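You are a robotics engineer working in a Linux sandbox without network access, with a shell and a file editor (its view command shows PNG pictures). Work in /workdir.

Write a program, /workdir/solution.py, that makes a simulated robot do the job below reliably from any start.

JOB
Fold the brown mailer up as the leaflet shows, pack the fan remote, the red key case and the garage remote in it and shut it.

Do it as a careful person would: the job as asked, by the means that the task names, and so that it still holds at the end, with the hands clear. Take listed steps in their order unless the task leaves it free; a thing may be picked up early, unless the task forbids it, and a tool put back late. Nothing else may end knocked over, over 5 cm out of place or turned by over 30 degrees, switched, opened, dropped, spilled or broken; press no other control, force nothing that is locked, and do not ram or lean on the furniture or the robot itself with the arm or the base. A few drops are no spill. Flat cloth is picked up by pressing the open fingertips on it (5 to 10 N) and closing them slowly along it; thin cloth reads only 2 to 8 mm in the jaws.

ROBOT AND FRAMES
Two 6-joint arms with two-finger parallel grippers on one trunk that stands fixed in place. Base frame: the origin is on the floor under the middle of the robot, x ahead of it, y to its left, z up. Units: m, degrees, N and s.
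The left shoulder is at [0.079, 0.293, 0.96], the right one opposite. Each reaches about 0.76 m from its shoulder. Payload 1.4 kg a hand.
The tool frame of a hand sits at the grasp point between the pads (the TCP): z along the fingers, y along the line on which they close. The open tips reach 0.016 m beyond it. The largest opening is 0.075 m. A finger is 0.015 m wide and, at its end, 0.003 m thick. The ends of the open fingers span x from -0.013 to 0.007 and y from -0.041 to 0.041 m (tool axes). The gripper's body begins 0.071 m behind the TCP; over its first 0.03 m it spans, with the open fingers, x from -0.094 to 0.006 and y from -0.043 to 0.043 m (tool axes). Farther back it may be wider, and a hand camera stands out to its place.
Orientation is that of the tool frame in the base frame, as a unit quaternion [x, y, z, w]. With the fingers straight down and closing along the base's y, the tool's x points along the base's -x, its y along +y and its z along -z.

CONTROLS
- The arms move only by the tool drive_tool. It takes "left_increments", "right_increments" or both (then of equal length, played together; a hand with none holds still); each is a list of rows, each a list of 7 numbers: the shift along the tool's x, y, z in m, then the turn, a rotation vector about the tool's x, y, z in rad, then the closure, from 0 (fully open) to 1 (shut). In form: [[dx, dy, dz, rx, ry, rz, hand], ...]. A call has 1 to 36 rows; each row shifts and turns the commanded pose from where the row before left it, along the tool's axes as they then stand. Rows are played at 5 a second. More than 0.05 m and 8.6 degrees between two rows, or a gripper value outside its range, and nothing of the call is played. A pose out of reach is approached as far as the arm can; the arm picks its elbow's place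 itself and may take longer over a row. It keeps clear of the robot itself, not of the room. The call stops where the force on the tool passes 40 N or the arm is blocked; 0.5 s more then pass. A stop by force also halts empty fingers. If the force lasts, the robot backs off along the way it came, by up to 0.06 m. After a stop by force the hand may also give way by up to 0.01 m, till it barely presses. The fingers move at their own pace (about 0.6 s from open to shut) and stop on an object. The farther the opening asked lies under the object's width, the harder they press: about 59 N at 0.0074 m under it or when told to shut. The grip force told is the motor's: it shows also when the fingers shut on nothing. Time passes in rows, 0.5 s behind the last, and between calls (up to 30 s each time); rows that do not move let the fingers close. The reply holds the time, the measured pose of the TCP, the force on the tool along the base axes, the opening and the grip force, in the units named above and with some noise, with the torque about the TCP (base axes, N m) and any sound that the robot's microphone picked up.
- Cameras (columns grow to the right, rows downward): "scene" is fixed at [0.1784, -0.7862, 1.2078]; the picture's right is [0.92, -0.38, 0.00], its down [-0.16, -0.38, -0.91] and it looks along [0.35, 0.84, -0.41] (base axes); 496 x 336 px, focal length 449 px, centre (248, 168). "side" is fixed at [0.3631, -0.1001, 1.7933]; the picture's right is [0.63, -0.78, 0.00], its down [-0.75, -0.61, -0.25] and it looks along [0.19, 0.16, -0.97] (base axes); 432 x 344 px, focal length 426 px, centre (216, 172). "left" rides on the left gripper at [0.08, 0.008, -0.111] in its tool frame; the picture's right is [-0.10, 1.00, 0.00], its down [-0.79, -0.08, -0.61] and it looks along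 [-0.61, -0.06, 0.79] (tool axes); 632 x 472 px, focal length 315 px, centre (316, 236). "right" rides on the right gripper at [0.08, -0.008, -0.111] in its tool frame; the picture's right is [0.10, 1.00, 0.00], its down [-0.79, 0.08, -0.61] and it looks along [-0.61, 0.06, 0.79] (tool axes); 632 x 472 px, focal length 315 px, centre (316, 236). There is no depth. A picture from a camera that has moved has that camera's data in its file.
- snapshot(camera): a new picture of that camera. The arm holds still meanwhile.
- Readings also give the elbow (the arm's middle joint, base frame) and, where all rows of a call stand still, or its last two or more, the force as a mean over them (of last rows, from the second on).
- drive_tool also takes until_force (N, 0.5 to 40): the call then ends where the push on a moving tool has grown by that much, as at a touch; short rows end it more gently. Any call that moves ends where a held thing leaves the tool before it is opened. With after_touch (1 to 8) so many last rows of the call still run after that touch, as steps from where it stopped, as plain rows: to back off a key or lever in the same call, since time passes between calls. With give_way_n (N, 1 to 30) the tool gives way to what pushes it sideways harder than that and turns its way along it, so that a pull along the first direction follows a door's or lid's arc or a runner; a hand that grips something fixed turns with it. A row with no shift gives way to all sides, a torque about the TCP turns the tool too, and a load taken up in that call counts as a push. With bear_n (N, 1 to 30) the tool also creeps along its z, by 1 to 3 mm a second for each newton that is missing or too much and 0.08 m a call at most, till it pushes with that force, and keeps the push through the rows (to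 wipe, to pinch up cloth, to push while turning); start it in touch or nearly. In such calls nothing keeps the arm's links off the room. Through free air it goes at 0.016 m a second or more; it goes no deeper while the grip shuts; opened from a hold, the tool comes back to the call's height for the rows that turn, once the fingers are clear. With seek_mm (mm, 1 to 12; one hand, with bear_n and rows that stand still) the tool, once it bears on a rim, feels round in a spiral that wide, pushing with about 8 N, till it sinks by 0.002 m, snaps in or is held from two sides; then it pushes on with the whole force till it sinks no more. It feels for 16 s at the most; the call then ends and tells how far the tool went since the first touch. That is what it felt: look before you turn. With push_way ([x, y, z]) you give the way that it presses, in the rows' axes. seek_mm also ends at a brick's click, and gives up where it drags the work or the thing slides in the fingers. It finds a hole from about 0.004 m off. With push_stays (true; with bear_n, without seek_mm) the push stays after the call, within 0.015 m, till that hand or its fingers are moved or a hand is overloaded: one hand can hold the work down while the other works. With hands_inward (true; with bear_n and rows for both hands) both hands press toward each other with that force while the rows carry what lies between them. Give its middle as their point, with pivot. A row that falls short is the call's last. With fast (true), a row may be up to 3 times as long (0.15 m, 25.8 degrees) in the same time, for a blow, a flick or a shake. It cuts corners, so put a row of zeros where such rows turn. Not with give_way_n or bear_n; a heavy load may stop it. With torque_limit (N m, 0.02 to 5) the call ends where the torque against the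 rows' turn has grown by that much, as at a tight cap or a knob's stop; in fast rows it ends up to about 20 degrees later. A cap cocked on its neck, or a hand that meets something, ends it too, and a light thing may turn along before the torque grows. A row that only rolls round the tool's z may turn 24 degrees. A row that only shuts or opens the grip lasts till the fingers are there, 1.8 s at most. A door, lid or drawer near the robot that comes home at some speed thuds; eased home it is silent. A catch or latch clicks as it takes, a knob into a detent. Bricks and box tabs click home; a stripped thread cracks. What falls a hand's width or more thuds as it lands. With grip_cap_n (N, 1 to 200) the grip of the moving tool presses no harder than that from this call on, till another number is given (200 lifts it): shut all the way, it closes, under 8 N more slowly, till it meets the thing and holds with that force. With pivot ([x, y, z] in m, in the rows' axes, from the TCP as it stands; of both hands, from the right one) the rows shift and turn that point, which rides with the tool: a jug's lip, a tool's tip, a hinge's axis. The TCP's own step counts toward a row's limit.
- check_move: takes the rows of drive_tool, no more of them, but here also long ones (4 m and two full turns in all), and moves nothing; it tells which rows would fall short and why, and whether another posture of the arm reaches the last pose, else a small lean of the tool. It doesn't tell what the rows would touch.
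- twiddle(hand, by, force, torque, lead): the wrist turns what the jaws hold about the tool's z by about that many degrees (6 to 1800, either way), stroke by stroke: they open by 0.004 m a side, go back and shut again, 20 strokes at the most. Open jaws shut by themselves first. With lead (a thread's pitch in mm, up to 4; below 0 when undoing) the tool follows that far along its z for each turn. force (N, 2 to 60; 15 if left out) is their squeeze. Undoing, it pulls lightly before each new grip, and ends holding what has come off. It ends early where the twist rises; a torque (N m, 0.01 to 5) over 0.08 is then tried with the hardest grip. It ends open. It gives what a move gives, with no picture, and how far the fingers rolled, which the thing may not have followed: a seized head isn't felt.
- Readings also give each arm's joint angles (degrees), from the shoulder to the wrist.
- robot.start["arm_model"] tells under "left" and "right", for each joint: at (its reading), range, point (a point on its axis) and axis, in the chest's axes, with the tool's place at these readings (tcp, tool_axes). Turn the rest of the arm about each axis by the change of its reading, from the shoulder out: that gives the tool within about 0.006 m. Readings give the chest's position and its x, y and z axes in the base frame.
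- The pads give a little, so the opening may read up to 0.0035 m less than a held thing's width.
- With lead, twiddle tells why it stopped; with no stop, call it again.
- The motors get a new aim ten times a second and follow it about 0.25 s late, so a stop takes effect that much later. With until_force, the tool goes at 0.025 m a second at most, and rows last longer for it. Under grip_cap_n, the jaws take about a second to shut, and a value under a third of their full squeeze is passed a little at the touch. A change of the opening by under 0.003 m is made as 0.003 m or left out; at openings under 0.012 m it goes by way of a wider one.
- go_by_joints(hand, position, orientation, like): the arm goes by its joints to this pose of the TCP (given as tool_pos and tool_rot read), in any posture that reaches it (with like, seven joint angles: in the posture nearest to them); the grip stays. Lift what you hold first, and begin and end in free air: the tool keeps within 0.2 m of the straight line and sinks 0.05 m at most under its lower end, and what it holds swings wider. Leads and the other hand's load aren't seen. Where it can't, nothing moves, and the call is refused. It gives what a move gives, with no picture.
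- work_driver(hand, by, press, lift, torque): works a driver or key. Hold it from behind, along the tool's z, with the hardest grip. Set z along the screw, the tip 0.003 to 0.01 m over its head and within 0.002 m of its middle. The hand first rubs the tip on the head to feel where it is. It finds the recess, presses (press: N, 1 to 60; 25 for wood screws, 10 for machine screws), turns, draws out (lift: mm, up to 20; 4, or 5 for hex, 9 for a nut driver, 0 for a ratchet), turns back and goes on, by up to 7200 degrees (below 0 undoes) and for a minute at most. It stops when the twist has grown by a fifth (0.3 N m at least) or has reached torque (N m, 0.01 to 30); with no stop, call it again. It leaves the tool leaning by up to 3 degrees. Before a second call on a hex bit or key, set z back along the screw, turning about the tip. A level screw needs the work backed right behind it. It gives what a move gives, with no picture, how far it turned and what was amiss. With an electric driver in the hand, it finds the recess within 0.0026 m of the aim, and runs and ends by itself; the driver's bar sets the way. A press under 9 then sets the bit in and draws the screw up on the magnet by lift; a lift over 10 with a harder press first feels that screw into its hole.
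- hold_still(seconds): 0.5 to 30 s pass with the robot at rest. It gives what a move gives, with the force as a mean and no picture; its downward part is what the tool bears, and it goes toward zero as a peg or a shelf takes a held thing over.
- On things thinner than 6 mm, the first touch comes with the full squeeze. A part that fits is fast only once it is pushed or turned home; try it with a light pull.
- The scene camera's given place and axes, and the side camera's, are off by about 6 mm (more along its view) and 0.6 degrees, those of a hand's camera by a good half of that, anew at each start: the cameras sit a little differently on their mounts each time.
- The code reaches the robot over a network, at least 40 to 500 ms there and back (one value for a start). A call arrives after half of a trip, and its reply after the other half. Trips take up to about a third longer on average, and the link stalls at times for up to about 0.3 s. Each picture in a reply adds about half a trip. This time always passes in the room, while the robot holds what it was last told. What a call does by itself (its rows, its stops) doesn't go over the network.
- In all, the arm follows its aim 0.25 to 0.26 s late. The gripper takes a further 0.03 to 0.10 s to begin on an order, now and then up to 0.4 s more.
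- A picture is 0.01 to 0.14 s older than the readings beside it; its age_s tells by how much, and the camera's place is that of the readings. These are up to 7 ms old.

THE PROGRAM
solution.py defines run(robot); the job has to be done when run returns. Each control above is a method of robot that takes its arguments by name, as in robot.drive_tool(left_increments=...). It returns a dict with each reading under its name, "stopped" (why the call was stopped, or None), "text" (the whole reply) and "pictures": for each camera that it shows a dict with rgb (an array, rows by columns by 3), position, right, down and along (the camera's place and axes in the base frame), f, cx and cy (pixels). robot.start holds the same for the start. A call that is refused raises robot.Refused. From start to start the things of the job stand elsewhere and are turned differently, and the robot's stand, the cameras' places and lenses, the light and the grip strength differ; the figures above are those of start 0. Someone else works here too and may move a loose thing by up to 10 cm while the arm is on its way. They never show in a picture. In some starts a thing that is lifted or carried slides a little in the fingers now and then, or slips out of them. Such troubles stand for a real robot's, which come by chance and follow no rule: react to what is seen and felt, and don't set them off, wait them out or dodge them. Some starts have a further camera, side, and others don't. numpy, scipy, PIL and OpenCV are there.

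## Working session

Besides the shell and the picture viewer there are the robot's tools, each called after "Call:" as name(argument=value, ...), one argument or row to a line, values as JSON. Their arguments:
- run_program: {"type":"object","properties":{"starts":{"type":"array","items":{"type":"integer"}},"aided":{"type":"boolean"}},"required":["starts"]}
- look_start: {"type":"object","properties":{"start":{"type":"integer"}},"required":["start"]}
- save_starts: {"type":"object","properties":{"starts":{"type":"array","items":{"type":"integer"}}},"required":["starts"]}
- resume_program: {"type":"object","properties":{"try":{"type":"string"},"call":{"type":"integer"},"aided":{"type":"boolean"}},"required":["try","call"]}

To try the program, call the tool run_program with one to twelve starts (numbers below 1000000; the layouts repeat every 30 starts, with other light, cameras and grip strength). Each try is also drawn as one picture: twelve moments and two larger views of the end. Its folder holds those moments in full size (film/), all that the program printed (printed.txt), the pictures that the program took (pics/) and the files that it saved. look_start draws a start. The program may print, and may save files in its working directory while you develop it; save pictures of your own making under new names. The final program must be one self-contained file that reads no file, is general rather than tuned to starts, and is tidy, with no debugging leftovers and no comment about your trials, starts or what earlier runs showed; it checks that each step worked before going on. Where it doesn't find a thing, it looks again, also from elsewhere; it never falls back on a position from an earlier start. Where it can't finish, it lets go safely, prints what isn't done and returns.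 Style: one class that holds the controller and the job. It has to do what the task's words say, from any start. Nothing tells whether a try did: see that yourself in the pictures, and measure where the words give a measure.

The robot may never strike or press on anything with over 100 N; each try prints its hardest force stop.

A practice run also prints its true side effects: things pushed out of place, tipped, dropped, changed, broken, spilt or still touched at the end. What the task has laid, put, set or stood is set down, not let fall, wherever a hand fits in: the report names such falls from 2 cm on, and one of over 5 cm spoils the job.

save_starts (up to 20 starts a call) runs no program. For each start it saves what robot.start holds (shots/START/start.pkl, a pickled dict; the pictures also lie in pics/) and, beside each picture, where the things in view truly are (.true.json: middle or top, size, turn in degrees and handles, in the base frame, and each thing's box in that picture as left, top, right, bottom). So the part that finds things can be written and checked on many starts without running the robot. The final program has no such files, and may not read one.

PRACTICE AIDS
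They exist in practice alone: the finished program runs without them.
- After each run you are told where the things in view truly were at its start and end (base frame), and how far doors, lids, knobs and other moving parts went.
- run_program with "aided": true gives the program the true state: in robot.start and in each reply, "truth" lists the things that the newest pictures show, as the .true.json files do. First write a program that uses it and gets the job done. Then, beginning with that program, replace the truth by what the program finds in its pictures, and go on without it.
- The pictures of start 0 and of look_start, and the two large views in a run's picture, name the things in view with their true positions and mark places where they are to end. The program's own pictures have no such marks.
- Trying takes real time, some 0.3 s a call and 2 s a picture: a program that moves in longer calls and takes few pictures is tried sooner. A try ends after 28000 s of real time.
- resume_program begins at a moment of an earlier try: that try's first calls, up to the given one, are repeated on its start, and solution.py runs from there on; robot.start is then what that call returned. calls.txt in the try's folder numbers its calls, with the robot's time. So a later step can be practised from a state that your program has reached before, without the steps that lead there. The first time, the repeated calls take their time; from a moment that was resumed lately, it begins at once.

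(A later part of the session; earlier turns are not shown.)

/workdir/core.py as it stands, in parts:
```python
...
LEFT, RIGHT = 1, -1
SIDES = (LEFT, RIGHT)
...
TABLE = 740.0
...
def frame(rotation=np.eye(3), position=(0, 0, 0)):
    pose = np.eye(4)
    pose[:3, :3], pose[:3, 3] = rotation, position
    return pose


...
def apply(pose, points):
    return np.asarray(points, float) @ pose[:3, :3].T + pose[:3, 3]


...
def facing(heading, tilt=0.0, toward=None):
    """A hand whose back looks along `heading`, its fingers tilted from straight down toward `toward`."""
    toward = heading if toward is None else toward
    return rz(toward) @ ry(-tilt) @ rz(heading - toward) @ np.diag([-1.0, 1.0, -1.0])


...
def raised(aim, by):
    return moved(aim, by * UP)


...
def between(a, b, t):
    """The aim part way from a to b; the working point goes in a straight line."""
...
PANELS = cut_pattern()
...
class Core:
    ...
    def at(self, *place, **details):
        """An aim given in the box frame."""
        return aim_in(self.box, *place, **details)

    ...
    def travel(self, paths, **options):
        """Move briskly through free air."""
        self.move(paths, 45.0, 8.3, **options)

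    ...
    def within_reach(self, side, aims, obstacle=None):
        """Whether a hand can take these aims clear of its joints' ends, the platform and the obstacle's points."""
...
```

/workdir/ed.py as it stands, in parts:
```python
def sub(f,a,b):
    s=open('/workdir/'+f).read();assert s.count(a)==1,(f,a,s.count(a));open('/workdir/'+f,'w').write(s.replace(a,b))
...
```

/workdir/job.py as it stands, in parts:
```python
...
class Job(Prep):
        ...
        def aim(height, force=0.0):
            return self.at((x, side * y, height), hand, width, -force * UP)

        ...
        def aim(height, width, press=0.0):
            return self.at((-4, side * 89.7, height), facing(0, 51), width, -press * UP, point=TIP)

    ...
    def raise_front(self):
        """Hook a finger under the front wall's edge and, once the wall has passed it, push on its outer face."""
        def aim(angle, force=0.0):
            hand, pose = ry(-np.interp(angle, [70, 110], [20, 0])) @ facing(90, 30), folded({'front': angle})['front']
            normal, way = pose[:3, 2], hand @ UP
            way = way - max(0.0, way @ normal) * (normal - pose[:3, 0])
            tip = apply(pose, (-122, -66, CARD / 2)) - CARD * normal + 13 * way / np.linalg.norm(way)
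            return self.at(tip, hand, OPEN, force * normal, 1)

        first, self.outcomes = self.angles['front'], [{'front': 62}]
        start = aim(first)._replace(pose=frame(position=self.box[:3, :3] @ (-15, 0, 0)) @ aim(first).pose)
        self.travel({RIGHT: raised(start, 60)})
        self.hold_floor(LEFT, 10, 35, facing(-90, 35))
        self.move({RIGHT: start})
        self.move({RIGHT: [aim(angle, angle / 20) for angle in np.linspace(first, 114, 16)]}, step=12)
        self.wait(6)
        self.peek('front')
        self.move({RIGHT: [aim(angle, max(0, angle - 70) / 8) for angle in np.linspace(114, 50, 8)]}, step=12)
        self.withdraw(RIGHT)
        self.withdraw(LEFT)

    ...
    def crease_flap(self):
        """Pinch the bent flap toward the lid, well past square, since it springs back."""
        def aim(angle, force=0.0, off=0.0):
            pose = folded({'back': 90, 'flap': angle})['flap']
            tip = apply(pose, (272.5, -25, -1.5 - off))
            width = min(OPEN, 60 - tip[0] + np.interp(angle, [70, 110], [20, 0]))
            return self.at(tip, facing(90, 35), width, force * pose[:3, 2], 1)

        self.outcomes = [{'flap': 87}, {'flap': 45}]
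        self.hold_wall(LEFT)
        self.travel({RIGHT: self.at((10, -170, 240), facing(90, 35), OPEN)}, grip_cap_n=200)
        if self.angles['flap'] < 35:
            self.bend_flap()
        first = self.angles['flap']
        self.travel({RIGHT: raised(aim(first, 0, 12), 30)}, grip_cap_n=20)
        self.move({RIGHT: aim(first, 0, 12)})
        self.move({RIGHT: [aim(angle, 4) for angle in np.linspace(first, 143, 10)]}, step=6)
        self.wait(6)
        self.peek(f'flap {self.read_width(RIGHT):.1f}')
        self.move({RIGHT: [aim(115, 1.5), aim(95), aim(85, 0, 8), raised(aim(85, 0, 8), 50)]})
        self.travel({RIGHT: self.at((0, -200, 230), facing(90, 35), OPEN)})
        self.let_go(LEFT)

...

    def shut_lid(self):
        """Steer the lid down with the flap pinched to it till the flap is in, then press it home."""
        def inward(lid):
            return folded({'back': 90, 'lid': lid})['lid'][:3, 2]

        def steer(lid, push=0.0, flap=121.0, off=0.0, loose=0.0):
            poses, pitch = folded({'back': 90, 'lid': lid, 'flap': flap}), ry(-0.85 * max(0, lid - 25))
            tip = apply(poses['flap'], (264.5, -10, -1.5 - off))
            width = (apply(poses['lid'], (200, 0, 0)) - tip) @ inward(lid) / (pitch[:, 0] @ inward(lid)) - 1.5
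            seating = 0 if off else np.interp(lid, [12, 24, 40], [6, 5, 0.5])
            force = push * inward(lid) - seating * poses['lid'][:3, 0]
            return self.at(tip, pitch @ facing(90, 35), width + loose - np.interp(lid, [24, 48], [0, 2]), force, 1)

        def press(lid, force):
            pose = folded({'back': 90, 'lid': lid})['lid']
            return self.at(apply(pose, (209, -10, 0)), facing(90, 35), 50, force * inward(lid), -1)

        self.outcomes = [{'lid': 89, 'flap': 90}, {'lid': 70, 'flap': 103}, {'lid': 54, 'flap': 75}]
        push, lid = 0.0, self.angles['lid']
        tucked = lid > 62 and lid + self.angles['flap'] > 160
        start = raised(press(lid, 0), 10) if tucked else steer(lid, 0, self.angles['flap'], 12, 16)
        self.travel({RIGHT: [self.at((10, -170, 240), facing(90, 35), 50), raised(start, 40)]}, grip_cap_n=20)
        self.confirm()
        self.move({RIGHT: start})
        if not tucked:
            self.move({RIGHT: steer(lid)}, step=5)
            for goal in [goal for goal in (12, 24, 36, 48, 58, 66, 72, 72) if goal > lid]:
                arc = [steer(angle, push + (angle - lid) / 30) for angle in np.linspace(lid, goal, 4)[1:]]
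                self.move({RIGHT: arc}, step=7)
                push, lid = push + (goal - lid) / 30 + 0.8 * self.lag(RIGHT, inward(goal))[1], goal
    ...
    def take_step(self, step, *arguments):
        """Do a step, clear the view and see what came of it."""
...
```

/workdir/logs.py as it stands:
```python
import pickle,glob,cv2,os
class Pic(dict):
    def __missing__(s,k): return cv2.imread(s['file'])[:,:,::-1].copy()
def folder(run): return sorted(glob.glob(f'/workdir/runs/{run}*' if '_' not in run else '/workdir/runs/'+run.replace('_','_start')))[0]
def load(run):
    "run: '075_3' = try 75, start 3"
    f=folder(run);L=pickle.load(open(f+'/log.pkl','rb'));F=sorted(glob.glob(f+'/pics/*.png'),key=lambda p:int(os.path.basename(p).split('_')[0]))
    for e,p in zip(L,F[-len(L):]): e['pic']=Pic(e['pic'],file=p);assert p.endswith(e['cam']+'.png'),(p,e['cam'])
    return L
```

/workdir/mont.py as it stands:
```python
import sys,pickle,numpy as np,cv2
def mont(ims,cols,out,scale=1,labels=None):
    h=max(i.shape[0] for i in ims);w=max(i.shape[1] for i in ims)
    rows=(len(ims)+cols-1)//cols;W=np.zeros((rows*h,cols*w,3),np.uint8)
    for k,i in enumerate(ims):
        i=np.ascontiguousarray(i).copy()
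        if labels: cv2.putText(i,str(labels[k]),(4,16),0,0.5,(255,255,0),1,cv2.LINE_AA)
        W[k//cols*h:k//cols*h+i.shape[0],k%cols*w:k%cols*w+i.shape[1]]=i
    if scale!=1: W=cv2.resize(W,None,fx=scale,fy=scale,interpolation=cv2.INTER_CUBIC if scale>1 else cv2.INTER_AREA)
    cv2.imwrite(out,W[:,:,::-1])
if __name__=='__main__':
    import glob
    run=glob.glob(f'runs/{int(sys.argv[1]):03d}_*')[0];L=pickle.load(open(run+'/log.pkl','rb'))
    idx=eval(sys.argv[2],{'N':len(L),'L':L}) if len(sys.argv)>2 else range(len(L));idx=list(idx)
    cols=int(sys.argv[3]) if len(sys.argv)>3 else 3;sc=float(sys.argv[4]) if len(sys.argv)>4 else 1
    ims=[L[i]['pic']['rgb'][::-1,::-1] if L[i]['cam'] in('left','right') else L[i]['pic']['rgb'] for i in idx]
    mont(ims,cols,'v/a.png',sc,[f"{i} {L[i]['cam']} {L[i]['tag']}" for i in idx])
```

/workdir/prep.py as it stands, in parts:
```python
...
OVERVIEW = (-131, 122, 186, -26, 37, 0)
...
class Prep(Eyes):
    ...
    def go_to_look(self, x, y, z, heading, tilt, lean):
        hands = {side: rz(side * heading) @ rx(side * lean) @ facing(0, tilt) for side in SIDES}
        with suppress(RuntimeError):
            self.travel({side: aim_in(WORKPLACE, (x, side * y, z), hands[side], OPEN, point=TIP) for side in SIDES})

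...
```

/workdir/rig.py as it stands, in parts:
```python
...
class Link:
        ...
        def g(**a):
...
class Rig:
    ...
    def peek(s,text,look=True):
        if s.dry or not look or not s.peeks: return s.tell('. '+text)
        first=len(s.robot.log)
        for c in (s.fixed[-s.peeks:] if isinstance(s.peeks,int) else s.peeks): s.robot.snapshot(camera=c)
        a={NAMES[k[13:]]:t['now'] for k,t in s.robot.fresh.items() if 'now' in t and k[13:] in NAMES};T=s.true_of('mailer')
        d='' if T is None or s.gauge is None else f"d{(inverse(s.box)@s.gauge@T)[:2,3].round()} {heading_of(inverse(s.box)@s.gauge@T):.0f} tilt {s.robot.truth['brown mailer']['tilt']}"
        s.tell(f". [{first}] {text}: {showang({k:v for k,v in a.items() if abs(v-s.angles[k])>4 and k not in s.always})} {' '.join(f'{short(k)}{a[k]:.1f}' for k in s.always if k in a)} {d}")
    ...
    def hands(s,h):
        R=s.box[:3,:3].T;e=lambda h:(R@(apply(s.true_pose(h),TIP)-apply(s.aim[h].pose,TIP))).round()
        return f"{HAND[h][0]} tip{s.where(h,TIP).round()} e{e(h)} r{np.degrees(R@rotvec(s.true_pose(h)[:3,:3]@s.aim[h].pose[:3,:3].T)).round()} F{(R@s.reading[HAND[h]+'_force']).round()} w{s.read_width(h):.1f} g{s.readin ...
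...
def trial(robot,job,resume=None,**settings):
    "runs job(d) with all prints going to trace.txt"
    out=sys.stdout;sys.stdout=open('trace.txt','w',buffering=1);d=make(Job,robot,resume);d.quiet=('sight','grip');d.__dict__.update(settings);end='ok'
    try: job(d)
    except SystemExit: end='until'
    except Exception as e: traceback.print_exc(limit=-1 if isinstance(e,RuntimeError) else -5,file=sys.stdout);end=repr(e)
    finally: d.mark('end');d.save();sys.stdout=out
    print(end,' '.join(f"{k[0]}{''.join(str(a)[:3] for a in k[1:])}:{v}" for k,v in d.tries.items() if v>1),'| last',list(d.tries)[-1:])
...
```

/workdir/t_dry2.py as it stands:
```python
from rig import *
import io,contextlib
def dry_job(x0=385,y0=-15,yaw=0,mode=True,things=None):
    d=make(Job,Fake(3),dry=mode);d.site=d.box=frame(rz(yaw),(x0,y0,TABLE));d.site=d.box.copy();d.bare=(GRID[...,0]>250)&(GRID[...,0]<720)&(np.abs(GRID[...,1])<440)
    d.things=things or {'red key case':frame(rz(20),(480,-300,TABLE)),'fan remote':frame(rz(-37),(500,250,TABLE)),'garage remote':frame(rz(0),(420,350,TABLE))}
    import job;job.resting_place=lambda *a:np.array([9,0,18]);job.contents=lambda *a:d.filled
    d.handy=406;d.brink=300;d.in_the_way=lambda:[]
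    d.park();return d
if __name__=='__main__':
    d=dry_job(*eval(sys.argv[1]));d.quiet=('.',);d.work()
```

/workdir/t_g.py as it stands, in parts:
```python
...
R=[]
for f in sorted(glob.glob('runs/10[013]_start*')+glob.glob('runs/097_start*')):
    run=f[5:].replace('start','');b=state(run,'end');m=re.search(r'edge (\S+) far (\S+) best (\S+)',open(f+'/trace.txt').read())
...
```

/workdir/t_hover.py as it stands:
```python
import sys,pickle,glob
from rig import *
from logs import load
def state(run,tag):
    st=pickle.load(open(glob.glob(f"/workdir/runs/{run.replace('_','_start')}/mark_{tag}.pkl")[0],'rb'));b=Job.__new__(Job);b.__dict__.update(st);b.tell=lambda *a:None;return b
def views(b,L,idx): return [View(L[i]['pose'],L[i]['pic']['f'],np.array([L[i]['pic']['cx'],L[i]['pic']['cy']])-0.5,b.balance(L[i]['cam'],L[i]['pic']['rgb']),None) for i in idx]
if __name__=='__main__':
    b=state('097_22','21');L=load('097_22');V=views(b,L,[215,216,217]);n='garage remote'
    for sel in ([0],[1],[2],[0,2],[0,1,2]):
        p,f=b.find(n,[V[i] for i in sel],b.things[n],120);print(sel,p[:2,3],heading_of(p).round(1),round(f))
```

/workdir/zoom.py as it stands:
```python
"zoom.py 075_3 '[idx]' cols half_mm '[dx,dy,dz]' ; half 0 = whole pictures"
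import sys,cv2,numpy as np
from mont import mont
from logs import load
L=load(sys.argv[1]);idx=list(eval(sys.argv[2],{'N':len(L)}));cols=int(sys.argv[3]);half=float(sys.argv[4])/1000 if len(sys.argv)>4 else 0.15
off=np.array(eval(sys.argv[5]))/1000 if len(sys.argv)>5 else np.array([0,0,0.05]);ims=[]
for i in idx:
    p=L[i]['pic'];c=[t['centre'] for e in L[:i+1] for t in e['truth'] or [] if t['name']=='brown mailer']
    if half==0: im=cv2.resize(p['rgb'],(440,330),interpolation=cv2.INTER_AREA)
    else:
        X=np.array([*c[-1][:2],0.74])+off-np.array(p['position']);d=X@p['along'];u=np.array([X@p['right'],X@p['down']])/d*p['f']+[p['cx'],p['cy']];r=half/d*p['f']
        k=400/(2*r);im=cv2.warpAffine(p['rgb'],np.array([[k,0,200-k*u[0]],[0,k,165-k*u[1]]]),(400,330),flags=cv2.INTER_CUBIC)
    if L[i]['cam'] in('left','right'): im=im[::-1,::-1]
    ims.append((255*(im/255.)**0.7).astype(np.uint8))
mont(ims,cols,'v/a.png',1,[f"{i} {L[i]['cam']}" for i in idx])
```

```bash
cd /workdir && for r in 0 15 23 27 3; do echo "# $r"; awk '/crease_wing/{f=1} f' runs/106_start$r/trace.txt | grep -v "bent\|^==" | cut -c1-110 | sed 's/  */ /g; s/| err.*//; s/tilt 0//; s/tip.*other\[[^]]*\]//' | tr '\n' ';' | sed 's/ \. / /g'; echo; done; python zoom.py 106_26 '[208,209,216,223,229,230,231,237]' 4 130 '[0,0,90]'
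```

```text
# 0
 597 [197] wing 19.2: LW155 d[1. 1.] -1 ; 605 [198] t1032 q365 [420. -9.] -2 *LW91 ; 633 [205] wing 19.2: RW150 d[0. 5.] -0 ; 641 [206] t1104 q394 [420. -5.] -2 LW91 *RW88 ; 672 [213] flap 24.5: TF142 d[0. 3.] 1 ; 681 [214] t1176 q385 [420. -3.] -2 *TF84 LW91 RW88 ; 688 lid 12 push 0.7 w 24.8; 689 lid 24 push 2.3 w 26.2; 690 lid 36 push 2.9 w 26.6; 691 lid 48 push 2.6 w 26.6; 693 [219] lid 58 push 2.3 w 26.6: LID61 TF129 d[-6. 1.] 0 ; 695 [220] lid 66 push 1.7 w 26.6: LID71 TF128 d[-6. 1.] 0 ; 696 lid 72 push 1.2 w 26.6; 697 lid 72 push 0.5 w 26.6; 701 [221] pressed r : LID91 TF88; 707 [222] t1220 q325 [418. -1.] -2 *TF88(+16) LW91 RW89 ~LID92 ;
# 15
 642 [207] wing 17.8: LW153 d[ 1. -0.] 0 ; 650 [208] t1252 q350 [419. -13.] 2 *LW91 ; 674 [215] wing 19.5: RW151 d[1. 2.] 0 ; 682 [216] t1327 q378 [419. -11.] 2 LW91 *RW89 ; 712 [223] flap 24.8: TF132 d[2. 3.] -0 ; 721 [224] t1410 q387 [419. -8.] 3 *TF78 LW90 RW89 ; 737 [230] flap 25.2: TF145 d[1. 1.] -1 ; 746 [231] t1458 q363 [420. -8.] 2 *TF84 LW90 RW89 ; 753 lid 12 push 0.8 w 24.4; 754 lid 24 push 2.3 w 28.5; STOP 755 stopped in row 6 (right hand): the held thing left the tool; the commanded pose is now the measured; 758 lid 36 push 3.0 w 27.8; 759 lid 48 push 2.6 w 27.8; 761 [236] lid 58 push 2.0 w 27.8: LID61 TF128 d[-8. 2.] -1 ; 763 [237] lid 66 push 1.4 w 27.8: LID70 TF127 d[-5. 2.] -1 ; 764 lid 72 push 0.9 w 27.8; 765 lid 72 push 0.4 w 27.6; 769 [238] pressed r : LID91 TF88 ; 775 [239] t1510 q319 [419. -4.] 2 *TF88(+43) LW90 RW89 ~LID93 ;
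# 23
 626 [205] wing 19.3: LW150 d[-1. -2.] -0 ; 634 [206] t1042 q316 [387. -8.] -3 *LW88 ; 657 [213] wing 19.5: RW152 d[-3. -0.] 0 ; 665 [214] t1109 q354 [387. -9.] -3 LW88 *RW90 ; 693 [221] flap 23.9: TF138 d[-1. 3.] 1 ; 702 [222] t1176 q371 [387. -7.] -3 *TF80 LW88 RW90 ; 709 lid 12 push 0.8 w 24.8; 710 lid 24 push 2.3 w 29.4; 711 lid 36 push 2.3 w 27.3; 712 lid 48 push 2.1 w 27.3; 714 [227] lid 58 push 1.7 w 27.3: LID62 TF120 d[-7. 2.] 0 ; 716 [228] lid 66 push 1.1 w 27.3: LID72 TF119 d[-4. 3.] 0 ; 717 lid 72 push 0.7 w 27.1; 718 lid 72 push 0.2 w 27.1; 722 [229] pressed r : LID91 TF88; 728 [230] t1218 q304 [387. -1.] -3 *TF88(+42) LW89 RW90 ~LID92 ;
# 27
 729 [233] wing 18.2: LW149 d[ 1. -4.] -0 ; 737 [234] t1289 q337 [403. -17.] -1 *LW88 ; 765 [241] wing 20.4: RW125 d[3. 6.] 2 ; 773 [242] t1363 q342 [406. -11.] 1 LW88 *RW73 ; 790 [248] wing 19.7: RW146 d[2. 0.] 1 ; 798 [249] t1409 q358 [406. -11.] 2 LW88 *RW86 ; 825 [256] flap 26.5: TF135 d[1. 2.] -0 ; 834 [257] t1481 q351 [407. -9.] 2 *TF80(-62) LW88 RW86 ;crease_flap: the fingers missed the flap; 866 [263] t1526 q350 [407. -9.] 2 *TF80 LW88 RW86 ; 873 lid 12 push 0.7 w 25.8; 874 lid 24 push 2.3 w 26.5; 875 lid 36 push 2.6 w 26.7; 876 lid 48 push 2.5 w 26.9; 878 [268] lid 58 push 2.2 w 26.7: LID62 TF119 d[-2. -0.] -0 ; 880 [269] lid 66 push 1.7 w 26.7: LID71 TF118 RW89 d[-2. -0.] -0 ; 881 lid 72 push 1.2 w 26.7; 882 lid 72 push 0.6 w 26.7; 886 [270] pressed r : LID91 TF88; 892 [271] t1572 q296 [406. -8.] 2 *TF88(+19) LW89 RW89(-5) ~LID92 ;
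# 3
 607 [200] wing 19.6: LW153 d[ 0. -0.] 0 ; 615 [201] t1156 q305 [407. -19.] 2 *LW90 ; 641 [208] wing 18.1: RW148 d[0. 2.] 0 ; 649 [209] t1230 q340 [407. -18.] 3 LW90 *RW87 ; 677 [216] flap 23.7: TF146 d[0. 1.] -0 ; 686 [217] t1307 q369 [407. -18.] 3 *TF86 LW90 RW87 ; 693 lid 12 push 0.6 w 24.4; 694 lid 24 push 2.2 w 27.4; 695 lid 36 push 2.7 w 26.6; 696 lid 48 push 2.5 w 26.6; 698 [222] lid 58 push 2.1 w 26.6: LID61 TF131 d[-5. -0.] -0 ; 700 [223] lid 66 push 1.4 w 26.6: LID72 TF129 d[-5. -0.] -0 ; 701 lid 72 push 0.8 w 26.6; 702 lid 72 push -0.1 w 26.6; 706 [224] pressed r : LID91 d[-1.; 712 [225] t1355 q302 [405. -16.] 2 *TF88(+44) LW90 RW89 ~LID92 ;
```

View /workdir/v/a.png

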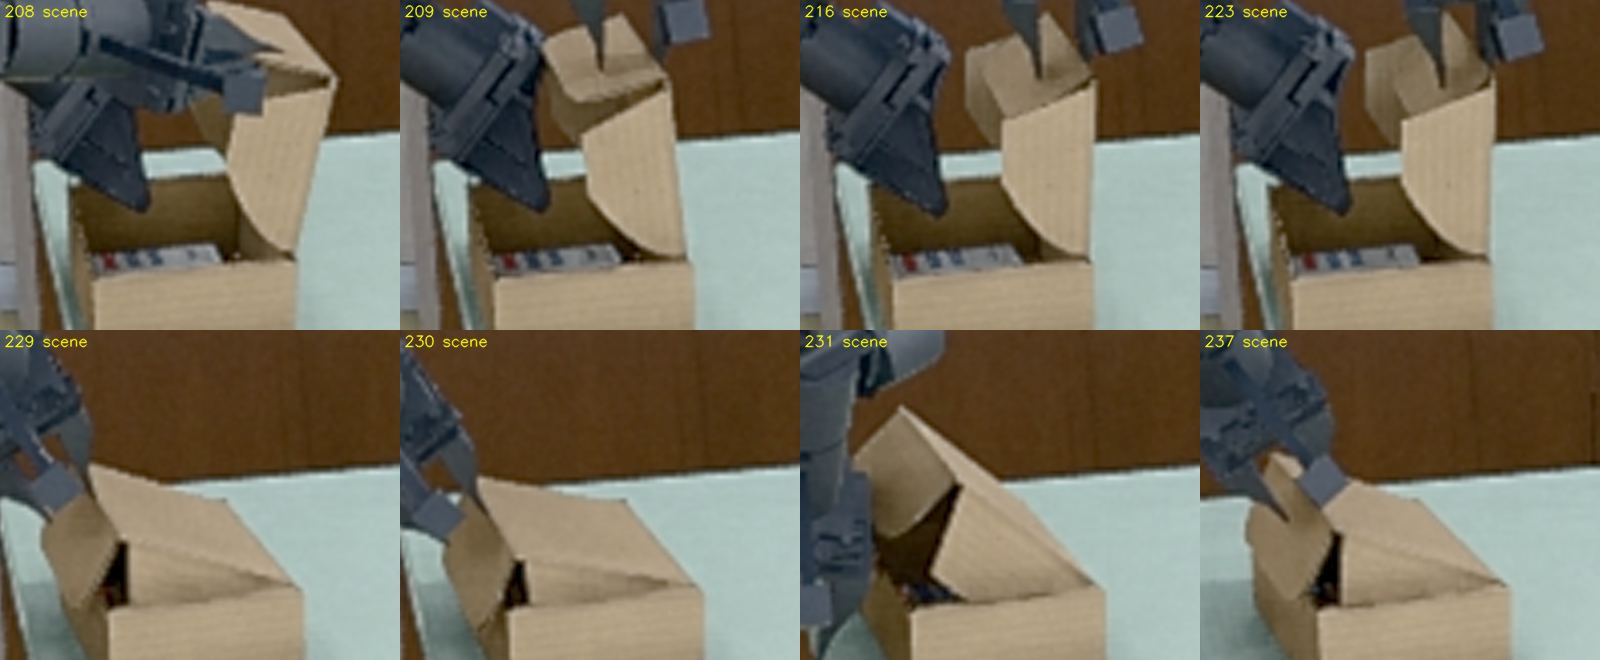

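```bash
cd /workdir && cat > solution.py <<'E'
import sys; sys.path.insert(0,'/workdir')
from rig import *
def job(d):
    d.fine=1;d.always=('lid','flap');d.peeks=('scene','left')
    d.go_to_look(*OVERVIEW) if 0 else None
    mv=d.move
    def move(paths,step=25.0,swing=6.5,**k):
        if step==5 and not isinstance(paths[RIGHT],list): paths={RIGHT:[between(d.aim[RIGHT],paths[RIGHT],t) for t in (.25,.5,.75,1)]}
        if step==7 and d.robot.n>790: raise SystemExit
        mv(paths,step,swing,**k)
    d.move=move
    d.shut_lid()
def run(robot): trial(robot,job,resume=('106_start26','27'))
E
```

```text
(no output)
```

Call:
resume_program(
  try="106_start26",
  call=730,
  aided=true,
)

```text
start 26: the program crashed; ended at 1403 s after 70 calls; force stops 0; side effects: parcel lid is still touched; parcel flap is still touched; picture: runs/107_start26/film.png
truly, at the start (base frame, m): brown mailer middle [0.459, 0.017, 0.741], turned -96.0 degrees; fan remote middle [0.595, 0.283, 0.748], turned 73.0 degrees; brown mailer inside top [0.463, 0.017, 0.743], turned -96.0 degrees; red key case middle [0.685, -0.278, 0.748], turned -153.0 degrees; garage remote middle [0.657, 0.203, 0.748], turned 99.0 degrees; brown mailer right front ear middle [0.359, -0.09, 0.741], turned to -0.0 degrees (shut 90.0, open 0.0); brown mailer right outer wall middle [0.447, -0.107, 0.741], turned to -0.0 degrees (shut 90.0, open 0.0); brown mailer right wall top middle [0.444, -0.142, 0.741], turned to 0.0 degrees (shut 90.0, open 0.0); brown mailer front wall middle [0.37, 0.026, 0.741], turned to 0.0 degrees (shut 90.0, open 0.0); brown mailer right inner wall middle [0.44, -0.176, 0.741], turned to 0.0 degrees (shut 90.0, open 0.0); brown mailer right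 back ear middle [0.537, -0.107, 0.741], turned to 0.0 degrees (shut 90.0, open 0.0); brown mailer left front ear middle [0.382, 0.142, 0.741], turned to -0.0 degrees (shut 90.0, open 0.0); brown mailer back wall middle [0.55, 0.009, 0.741], turned to -0.0 degrees (shut 90.0, open 0.0); brown mailer left outer wall middle [0.472, 0.142, 0.741], turned to -0.0 degrees (shut 90.0, open 0.0); brown mailer right lid wing middle [0.628, -0.105, 0.741], turned to 0.0 degrees (shut 90.0, open 0.0); brown mailer left wall top middle [0.475, 0.176, 0.741], turned to 0.0 degrees (shut 90.0, open 0.0)
truly, at the end (base frame, m): brown mailer middle [0.429, 0.036, 0.741], turned -88.0 degrees; fan remote middle [0.42, 0.089, 0.751], turned 94.0 degrees; brown mailer inside top [0.433, 0.036, 0.743], turned -88.0 degrees; red key case middle [0.433, -0.014, 0.751], turned -87.0 degrees; garage remote middle [0.433, 0.039, 0.751], turned 91.0 degrees; brown mailer tuck flap middle [0.366, 0.034, 0.822], turned to 82.3 degrees (shut 90.0, open 0.0); brown mailer lid middle [0.433, 0.036, 0.826], turned to 67.1 degrees (shut 90.0, open 0.0); brown mailer front wall middle [0.37, 0.034, 0.773], turned to 89.6 degrees (shut 90.0, open 0.0); brown mailer right lid wing middle [0.427, -0.046, 0.804], turned to 90.3 degrees (shut 90.0, open 0.0); brown mailer right wall top middle [0.432, -0.054, 0.805], turned to 89.7 degrees (shut 90.0, open 0.0); brown mailer right front ear middle [0.399, -0.055, 0.772], turned to 89.5 degrees (shut 90.0, open 0.0); brown mailer right inner wall middle [0.432, -0.05, 0.774], turned to 89.6 degrees (shut 90.0, open 0.0); brown mailer right outer wall middle [0.432, -0.057, 0.773], turned to 89.6 degrees (shut 90.0, open 0.0); brown mailer left lid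 wing middle [0.421, 0.119, 0.804], turned to 88.5 degrees (shut 90.0, open 0.0); brown mailer left wall top middle [0.426, 0.126, 0.805], turned to 86.2 degrees (shut 90.0, open 0.0); brown mailer left front ear middle [0.393, 0.125, 0.772], turned to 89.6 degrees (shut 90.0, open 0.0)
truly, parts that move: brown mailer right front ear turns from 90 (shut) to 0 (open) degrees: -0 at the start, -0 to 162.2 on the way, 89.5 at the end; brown mailer right outer wall turns from 90 (shut) to 0 (open) degrees: -0 at the start, -0.1 to 94.7 on the way, 89.6 at the end; brown mailer right wall top turns from 90 (shut) to 0 (open) degrees: 0 at the start, -1.5 to 94.1 on the way, 89.7 at the end; brown mailer front wall turns from 90 (shut) to 0 (open) degrees: 0 at the start, 0 to 105.8 on the way, 89.6 at the end; brown mailer right inner wall turns from 90 (shut) to 0 (open) degrees: 0 at the start, 0 to 136.7 on the way, 89.6 at the end; brown mailer right back ear turns from 90 (shut) to 0 (open) degrees: 0 at the start, 0 to 152.1 on the way, 89.5 at the end; brown mailer left front ear turns from 90 (shut) to 0 (open) degrees: -0 at the start, -0 to 172 on the way, 89.6 at the end; brown mailer back wall turns from 90 (shut) to 0 (open) degrees: -0 at the start, -0 to 111 on the way, 91.2 at the end
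Traceback (most recent call last):
  File "solution.py", line 13, in run
    def run(robot): trial(robot,job,resume=('106_start26','27'))
                    ~~~~~^^^^^^^^^^^^^^^^^^^^^^^^^^^^^^^^^^^^^^^
  File "/workdir/rig.py", line 126, in trial
    finally: d.mark('end');d.save();sys.stdout=out
             ~~~~~~^^^^^^^
  File "/workdir/rig.py", line 84, in mark
    if not s.dry: pickle.dump(dict({k:v for k,v in s.__dict__.items() if k not in('robot','began','quiet','until','peeks','fine','fines','always')},reading={k:v for k,v in s.reading.items() if k!='pictures'},calls=s.robot.n),open(f'mark_{tag}.pkl','wb'))
                  ~~~~~~~~~~~^^^^^^^^^^^^^^^^^^^^^^^^^^^^^^^^^^^^^^^^^^^^^^^^^^^^^^^^^^^^^^^^^^^^^^^^^^^^^^^^^^^^^^^^^^^^^^^^^^^^^^^^^^^^^^^^^^^^^^^^^^^^^^^^^^^^^^^^^^^^^^^^^^^^^^^^^^^^^^^^^^^^^^^^^^^^^^^^^^^^^^^^^^^^^^^^^^^^^^^^^^^^^^^^^^^^^^^^^^^^^^^^^
AttributeError: Can't get local object 'job.<locals>.move'
```

```bash
cd /workdir && cp old/c15b/solution_run102.py solution.py; cut -c1-170 runs/107_start26/trace.txt
```

```text
  733 . [0] r tip[ 10 -163 242] e[ 0 2 -1] r[-0 0 0] F[-6 -1 -2] w50.1 g0 other[-1 -1 -3]:  LID1.3 TF82.3 d[ 0. -0.] 1 tilt 0
  WARN 734 UNREACH -17 ('right', array([ 31.,  53.,  26.,  88.,  58., -63.]))
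  736 . [2] r tip[ 42 -11 243] e[-15 -6  1] r[ 2 -1 8] F[3 2 2] w41.4 g0 other[-1 -1 -3]:  LID1.3 TF82.3 d[ 0. -0.] 1 tilt 0
  741 . [6] r tip[ 55 -5 198] e[-2 0 -3] r[-0 1 0] F[11 6 3] w41.4 g0 other[-1 -1 -3]:  LID1.3 TF82.3 d[ 0. -0.] 1 tilt 0
  744 . [8] r tip[ 51 -6 186] e[-4 -0 -8] r[-1 1 0] F[-5 -3 -2] w38.6 g0 other[-1 -1 -3]:  LID1.4 TF84.8 d[ 0. -0.] 1 tilt 0
  747 . [10] r tip[ 50 -6 182] e[-3 -1 -4] r[-1 0 0] F[1 0 1] w32.5 g0 other[-1 -1 -3]:  LID1.4 TF91.1 d[ 0. -0.] 1 tilt 0
  750 . [12] r tip[ 50 -7 181] e[-1 -1 2] r[-1 -1 -0] F[ 0 -1 6] w29.7 g0 other[-1 -1 -3]:  LID1.7 TF92.4 d[ 0. -0.] 1 tilt 0
  753 . [14] r tip[ 52 -7 180] e[ 3 -1 9] r[-0 -2 -0] F[ 3 -0 11] w25.8 g0 other[-1 -1 -3]:  LID1.5 TF94.3 d[ 0. -0.] 1 tilt 0
  756 . [16] r tip[ 52 -7 180] e[10 -1 11] r[ 0 -2 -0] F[6 1 9] w25.8 g1 other[-1 -1 -3]:  LID1.5 TF95.3 d[ 0. -0.] 1 tilt 0
  759 . [18] r tip[ 49 -7 179] e[15 -1 14] r[ 0 -4 -1] F[ 6 1 10] w25.8 g0 other[-1 -1 -3]:  LID2.4 TF95.9 d[ 0. -0.] 1 tilt 0
  762 . [20] r tip[ 48 -7 179] e[21 -2 16] r[ 1 -5 -1] F[ 3 -1 10] w25.8 g0 other[-1 -1 -3]:  LID2.9 TF96.2 d[ 0. -0.] 1 tilt 0
  762 . lid 12 push 2.7 w 25.8
  765 . [22] r tip[ 31 -7 177] e[10 -1 18] r[-0 -3 -0] F[ 3 -1 12] w25.8 g0 other[-1 -1 -3]:  LID9.9 TF87.6 d[ 0. -0.] 1 tilt 0
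  768 . [24] r tip[ 23 -7 176] e[ 8 -2 21] r[ 0 -3 -1] F[ 1 -1 13] w25.5 g0 other[-1 -1 -3]:  LID13.4 TF83.2 d[ 0. -0.] 1 tilt 0
  771 . [26] r tip[ 18 -7 175] e[ 8 -1 24] r[ 0 -3 -1] F[ 2 -2 14] w28.6 g0 other[-1 -1 -3]:  LID15.2 TF82.6 d[ 0. -0.] 1 tilt 0
  771 . lid 24 push 4.8 w 28.6
  774 . [28] r tip[-28 -9 145] e[-31 -4 -2] r[-2 5 1] F[-3 -1 6] w28.3 g0 other[-1 -1 -3]:  LID47.1 TF82.5 d[4. 1.] 1 tilt 0
  777 . [30] r tip[-35 -14 118] e[-33 -9 -24] r[-3 7 1] F[6 2 1] w28.6 g0 other[-1 -1 -3]:  LID61.6 TF82.3 d[11. -1.] 3 tilt 0
  780 . [32] r tip[-37 -14 115] e[-30 -9 -23] r[-3 7 1] F[4 3 2] w28.6 g0 other[-1 -1 -3]:  LID63.2 TF82.3 d[11. -1.] 3 tilt 0
  780 . lid 36 push 1.9 w 28.6
  783 . [34] r tip[-25 -10 122] e[-13 -4 -11] r[-1 3 0] F[4 1 1] w28.6 g0 other[-1 -1 -3]:  LID55.7 TF82.2 d[11. -1.] 3 tilt 0
  786 . [36] r tip[-27 -9 119] e[-10 -3 -9] r[-2 2 0] F[4 3 1] w28.6 g0 other[-1 -1 -3]:  LID57.6 TF82.2 d[11. -1.] 3 tilt 0
  789 . [38] r tip[-30 -10 113] e[-9 -4 -9] r[-2 2 0] F[5 4 1] w28.6 g0 other[-1 -1 -3]:  LID60.7 TF82.2 d[11. -1.] 3 tilt 0
  789 . lid 48 push 1.3 w 28.6
  792 . [40] r tip[-29 -9 112] e[-5 -3 -5] r[-1 1 -0] F[3 2 2] w28.6 g0 other[-1 -1 -3]:  LID60.8 TF82.3 d[11. -1.] 3 tilt 0
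  795 . [42] r tip[-32 -9 107] e[-5 -4 -6] r[-1 1 -0] F[3 3 0] w28.6 g1 other[-1 -1 -3]:  LID64.0 TF82.3 d[11. -1.] 3 tilt 0
  798 . [44] r tip[-34 -9 101] e[-5 -4 -6] r[-2 1 0] F[3 1 1] w28.6 g0 other[-1 -1 -3]:  LID67.1 TF82.3 d[11. -1.] 3 tilt 0
  800 . [46] lid 58 push 1.0 w 28.6:  LID67.1 TF82.3 d[11. -1.] 3 tilt 0
== end call 800 t 1401.5 real 79
```

```bash
cd /workdir && sed -n '/^def facing/,/^def moved/p;/def lag/,$p' core.py; python - <<'E'
from t_hover import *
print(PANELS['flap'],PANELS['lid'],PANELS['wing',1])
for run in ('106_26','106_23','106_0'):
    b=state(run,'27' if run=='106_26' else 'end');g=apply(b.gauge,(400,-15,TABLE))-(400,-15,TABLE);print(run,g.round(),b.handy)
    for x in (430,460,490):
        b.box=frame(position=(x+g[0],g[1],TABLE))
        print(x,[(h,t,w) for h in (-90,-70) for t in (20,35,50) for w in (0,40,75) if b.within_reach(LEFT,[b.at((67,15,z),facing(h,t),w,finger=-1) for z in (110,40)])])
E
```

```text
def facing(heading, tilt=0.0, toward=None):
    """A hand whose back looks along `heading`, its fingers tilted from straight down toward `toward`."""
    toward = heading if toward is None else toward
    return rz(toward) @ ry(-tilt) @ rz(heading - toward) @ np.diag([-1.0, 1.0, -1.0])


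def aim_in(ground, position, rotation, width=0.0, force=(0, 0, 0), finger=0, point=None):
    """An aim given in the frame `ground`: the tip of one finger (or the middle between both) at `position`."""
    if point is None:
        point = TIP + [TIP_HALF * np.clip(-5 * rotation[2, 0], -1, 1), finger * (width / 2 + 1.5), 0]
    point = np.asarray(point, float)
    return Aim(ground @ frame(rotation, np.asarray(position, float) - rotation @ point), width,
               ground[:3, :3] @ np.asarray(force, float), point)


def moved(aim, by):
    def lag(self, side, way):
        """How far the working point stays behind its aim along `way` (box frame), and the force that this takes up."""
        aim, way = self.aim[side], self.box[:3, :3] @ way
        tool, points, axes = self.forward(side, self.joints[side] + self.offset[side])
        levers = np.cross(axes, apply(tool, aim.point) - points) @ way
        behind = (apply(aim.pose, aim.point) - apply(self.true_pose(side), aim.point)) @ way
        return behind, behind / np.sum(levers ** 2 / STIFFNESS)
('lid', (236.5, 0), (0, -1, 0), [(236.5, 76.5), (273, 76.5), (283, 74), (290.5, 67), (293.3, 57), (293.3, -57), (290.5, -67), (283, -74), (273, -76.5), (236.5, -76.5)]) ('back', (122, 0), (0, -1, 0), [(122, 82), (236.5, 82), (236.5, -82), (122, -82)]) ('lid', (0, 82), (1, 0, 0), [(125, 82), (129.5, 95), (141, 110), (156, 124), (172.5, 135), (211, 135), (230, 82)])
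106_26 [-24. -30.   0.] 391.20539576766146
430 [(-90, 20, 0), (-90, 20, 40), (-90, 35, 0), (-90, 35, 40), (-90, 35, 75), (-90, 50, 0), (-90, 50, 40), (-90, 50, 75), (-70, 20, 0), (-70, 20, 40), (-70, 20, 75), (-70, 35, 0), (-70, 35, 40), (-70, 35, 75), (-70, 50, 0), (-70, 50, 40), (-70, 50, 75)]
460 [(-90, 35, 0), (-90, 35, 40), (-90, 50, 0), (-90, 50, 40), (-90, 50, 75), (-70, 20, 0), (-70, 35, 0), (-70, 35, 40), (-70, 35, 75), (-70, 50, 0), (-70, 50, 40), (-70, 50, 75)]
490 [(-90, 35, 0), (-90, 50, 0), (-90, 50, 40), (-70, 35, 0), (-70, 35, 40), (-70, 35, 75), (-70, 50, 0), (-70, 50, 40), (-70, 50, 75)]
106_23 [-7.  3.  0.] 392.356617307347
430 [(-90, 20, 0), (-90, 35, 0), (-90, 35, 40), (-90, 35, 75), (-90, 50, 0), (-90, 50, 40), (-90, 50, 75), (-70, 20, 0), (-70, 20, 40), (-70, 35, 0), (-70, 35, 40), (-70, 35, 75), (-70, 50, 0), (-70, 50, 40), (-70, 50, 75)]
460 [(-90, 35, 0), (-90, 50, 0), (-90, 50, 40), (-90, 50, 75), (-70, 35, 0), (-70, 35, 40), (-70, 35, 75), (-70, 50, 0), (-70, 50, 40), (-70, 50, 75)]
490 [(-90, 50, 0), (-70, 35, 0), (-70, 50, 0), (-70, 50, 40), (-70, 50, 75)]
106_0 [14.  6.  0.] 407.80907823699187
430 [(-90, 35, 0), (-90, 35, 40), (-90, 50, 0), (-90, 50, 40), (-90, 50, 75), (-70, 20, 0), (-70, 35, 0), (-70, 35, 40), (-70, 35, 75), (-70, 50, 0), (-70, 50, 40), (-70, 50, 75)]
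460 [(-90, 35, 0), (-90, 50, 0), (-90, 50, 40), (-70, 35, 0), (-70, 35, 40), (-70, 35, 75), (-70, 50, 0), (-70, 50, 40), (-70, 50, 75)]
490 [(-90, 50, 0), (-70, 35, 0), (-70, 50, 0), (-70, 50, 40), (-70, 50, 75)]
```

```bash
cd /workdir && mkdir -p old/c17a && cp core.py see.py prep.py job.py old/c17a/ && python - <<'E'
from ed import *
sub('job.py','''    def shut_lid(self):''','''    def back_up(self):
        """Stand the left hand's fingers behind the mailer, so that a push on its leaning lid cannot slide it away."""
        def aim(x, y, height):
            return self.at((x, y, height), facing(-90, 48), 40, finger=-1)

        self.travel({LEFT: [aim(40, 170, 150), aim(80, 110, 110)]})
        self.move({LEFT: [aim(80, -10, 42), aim(65, -10, 42)]}, step=12)

    def shut_lid(self):''')
sub('job.py',"flap=121.0, off=0.0, loose=0.0):","flap=127.0, off=0.0, loose=0.0):")
sub('job.py',"(264.5, -10, -1.5 - off))","(np.interp(flap, [100, 127], [272, 269]), -10, -1.5 - off))")
sub('job.py',"""            seating = 0 if off else np.interp(lid, [12, 24, 40], [6, 5, 0.5])
""","""            seating = 0 if off else 6 if leaning else np.interp(lid, [12, 24, 40], [7, 5, 0.5])
""")
sub('job.py',"""        push, lid = 0.0, self.angles['lid']
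        tucked = lid > 62 and lid + self.angles['flap'] > 160
        start = raised(press(lid, 0), 10) if tucked else steer(lid, 0, self.angles['flap'], 12, 16)
""","""        push, lid, first = 0.0, self.angles['lid'], self.angles['flap']
        tucked = lid > 62 and lid + first > 160
        leaning = lid > 25 and not tucked
        start = raised(press(lid, 0), 10) if tucked else steer(lid, 0, first, 12, 16)
""")
sub('job.py',"""        self.move({RIGHT: start})
        if not tucked:
            self.move({RIGHT: steer(lid)}, step=5)
""","""        if leaning:
            self.back_up()
        self.move({RIGHT: start})
        if not tucked:
            pinch = [steer(lid, 0, flap, loose=max(0, 110 - flap) / 3) for flap in np.linspace(first, 127, 6)]
            self.move({RIGHT: pinch + pinch[-1:] * 2}, step=5)
            self.peek(f'pinched {self.hands(RIGHT)}')
""")
sub('job.py',"[aim(angle, 4) for angle in np.linspace(first, 143, 10)]","[aim(angle, 6.5 if angle > 85 else 4) for angle in np.linspace(first, 143, 10)]")
E
python - <<'E'
from t_hover import *
import re
R=[]
for f in sorted(glob.glob('runs/10[0136]_start*')+glob.glob('runs/097_start*')):
    run=f[5:].replace('start','');b=state(run,'end')
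    if getattr(b,'gauge',None) is None: continue
    g=apply(b.gauge,(400,-15,TABLE))[1]+15
    mt=np.mean([apply(b.mount[h],b.chain[h]['points'][0])[1]-b.chain[h]['points'][0][1] for h in SIDES]);R.append((g,mt))
R=np.array(R);print(R[np.argsort(R[:,0])].T.round().astype(int));print(np.polyfit(R[:,1],R[:,0],1),np.std(R[:,0]),np.std(R[:,0]-R[:,1]))
E
python t_dry2.py "(410,-15,0)" | grep -c WARN
cat > dev_lid.py <<'E'
import sys; sys.path.insert(0,'/workdir')
from rig import *
def job(d):
    d.always=('lid','flap');d.peeks=('scene','side');d.attempt=0
    d.take_step('shut_lid')
def run(robot):
    t=robot.start['t']
    for f in glob.glob('/workdir/runs/10[36]_start*/trace.txt'):
        for l in open(f):
            w=l.split()
            if l[:2]=='==' and w[2]=='shut_lid' and abs(float(w[6])-t)<1.0 and any(k in f for k in WHICH): return trial(robot,job,resume=(f.split('/')[3],w[1]))
WHICH=('106_start26','103_start23','106_start23')
E
grep -h "== .. shut_lid" runs/106_start26/trace.txt runs/103_start23/trace.txt runs/106_start23/trace.txt; cp dev_lid.py solution.py
```

```text
[[-30 -30 -18  -6  -5  -5  -5  -4  -4  -3  -2  -2  -2  -2  -1  -1  -1   0   0   1   1   1   2   2   2   2   3   3   3   4   4   4   5   5   5   5   6   6   6   7   9
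    9  12  12  25  25]
 [-31 -31 -16  -1  -7  -4  -4  -4  -6  -7   1  -2  -1   0  -1  -1   0   6   1   4   0   3  -2  -1   0   8   0   0   3   3   3   3   6   6   3   6   7   2   2   4   5
    5   9  14  21  21]]
[1.  0.4] 9.696260328169133 2.6574502053716373
0
== 27 shut_lid call 730 t 1356.1 real 1470
== 28 shut_lid call 756 t 1403.4 real 1519
== 29 shut_lid call 780 t 1447.0 real 1564
== 30 shut_lid call 802 t 1488.4 real 1605
== 31 shut_lid call 824 t 1530.0 real 1645
== 31 shut_lid call 765 t 1311.8 real 1454
== 32 shut_lid call 788 t 1354.7 real 1490
== 33 shut_lid call 808 t 1391.8 real 1530
== 34 shut_lid call 828 t 1430.2 real 1576
== 35 shut_lid call 847 t 1468.2 real 1614
== 27 shut_lid call 703 t 1180.1 real 1320
```

Call:
resume_program(
  try="106_start26",
  call=730,
  aided=true,
)

```text
start 26: the program ran to its end; ended at 1407 s after 31 calls; force stops 0; side effects: none; picture: runs/108_start26/film.png
truly, at the start (base frame, m): brown mailer middle [0.459, 0.017, 0.741], turned -96.0 degrees; fan remote middle [0.595, 0.283, 0.748], turned 73.0 degrees; brown mailer inside top [0.463, 0.017, 0.743], turned -96.0 degrees; red key case middle [0.685, -0.278, 0.748], turned -153.0 degrees; garage remote middle [0.657, 0.203, 0.748], turned 99.0 degrees; brown mailer right front ear middle [0.359, -0.09, 0.741], turned to -0.0 degrees (shut 90.0, open 0.0); brown mailer right outer wall middle [0.447, -0.107, 0.741], turned to -0.0 degrees (shut 90.0, open 0.0); brown mailer right wall top middle [0.444, -0.142, 0.741], turned to 0.0 degrees (shut 90.0, open 0.0); brown mailer front wall middle [0.37, 0.026, 0.741], turned to 0.0 degrees (shut 90.0, open 0.0); brown mailer right inner wall middle [0.44, -0.176, 0.741], turned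 to 0.0 degrees (shut 90.0, open 0.0); brown mailer right back ear middle [0.537, -0.107, 0.741], turned to 0.0 degrees (shut 90.0, open 0.0); brown mailer left front ear middle [0.382, 0.142, 0.741], turned to -0.0 degrees (shut 90.0, open 0.0); brown mailer back wall middle [0.55, 0.009, 0.741], turned to -0.0 degrees (shut 90.0, open 0.0); brown mailer left outer wall middle [0.472, 0.142, 0.741], turned to -0.0 degrees (shut 90.0, open 0.0); brown mailer right lid wing middle [0.628, -0.105, 0.741], turned to 0.0 degrees (shut 90.0, open 0.0); brown mailer left wall top middle [0.475, 0.176, 0.741], turned to 0.0 degrees (shut 90.0, open 0.0)
truly, at the end (base frame, m): brown mailer middle [0.397, 0.045, 0.741], turned -92.0 degrees; brown mailer left wall top middle [0.401, 0.135, 0.805], turned to 86.2 degrees (shut 90.0, open 0.0); brown mailer left front ear middle [0.367, 0.136, 0.772], turned to 89.5 degrees (shut 90.0, open 0.0); brown mailer left outer wall middle [0.401, 0.139, 0.773], turned to 89.6 degrees (shut 90.0, open 0.0); brown mailer left lid wing middle [0.401, 0.127, 0.779], turned to 89.1 degrees (shut 90.0, open 0.0); brown mailer left inner wall middle [0.4, 0.132, 0.774], turned to 93.1 degrees (shut 90.0, open 0.0); brown mailer right wall top middle [0.394, -0.045, 0.805], turned to 89.7 degrees (shut 90.0, open 0.0); brown mailer right outer wall middle [0.394, -0.048, 0.773], turned to 89.6 degrees (shut 90.0, open 0.0); brown mailer right lid wing middle [0.395, -0.037, 0.779], turned to 90.3 degrees (shut 90.0, open 0.0); brown mailer right inner wall middle [0.394, -0.041, 0.774], turned to 89.6 degrees (shut 90.0, open 0.0); brown mailer lid middle [0.398, 0.045, 0.802], turned to 91.1 degrees (shut 90.0, open 0.0); brown mailer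 front wall middle [0.338, 0.047, 0.773], turned to 89.2 degrees (shut 90.0, open 0.0); brown mailer tuck flap middle [0.341, 0.047, 0.772], turned to 88.5 degrees (shut 90.0, open 0.0); brown mailer back wall middle [0.456, 0.043, 0.773], turned to 91.2 degrees (shut 90.0, open 0.0); pod dome middle [0.56, -0.53, 0.756], turned -90.0 degrees
truly, parts that move: brown mailer right front ear turns from 90 (shut) to 0 (open) degrees: -0 at the start, -0 to 89.5 on the way, 89.5 at the end; brown mailer right outer wall turns from 90 (shut) to 0 (open) degrees: -0 at the start, -0 to 89.6 on the way, 89.6 at the end; brown mailer right wall top turns from 90 (shut) to 0 (open) degrees: 0 at the start, 0 to 89.8 on the way, 89.7 at the end; brown mailer front wall turns from 90 (shut) to 0 (open) degrees: 0 at the start, 0 to 89.6 on the way, 89.2 at the end; brown mailer right inner wall turns from 90 (shut) to 0 (open) degrees: 0 at the start, 0 to 89.6 on the way, 89.6 at the end; brown mailer right back ear turns from 90 (shut) to 0 (open) degrees: 0 at the start, 0 to 89.5 on the way, 89.5 at the end; brown mailer left front ear turns from 90 (shut) to 0 (open) degrees: -0 at the start, -0 to 89.6 on the way, 89.5 at the end; brown mailer back wall turns from 90 (shut) to 0 (open) degrees: -0 at the start, -0 to 91.2 on the way, 91.2 at the end
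ok lift_back:2 packred:2 crease_wing-1:2 crease_flap:3 | last [('shut_lid',)]
```

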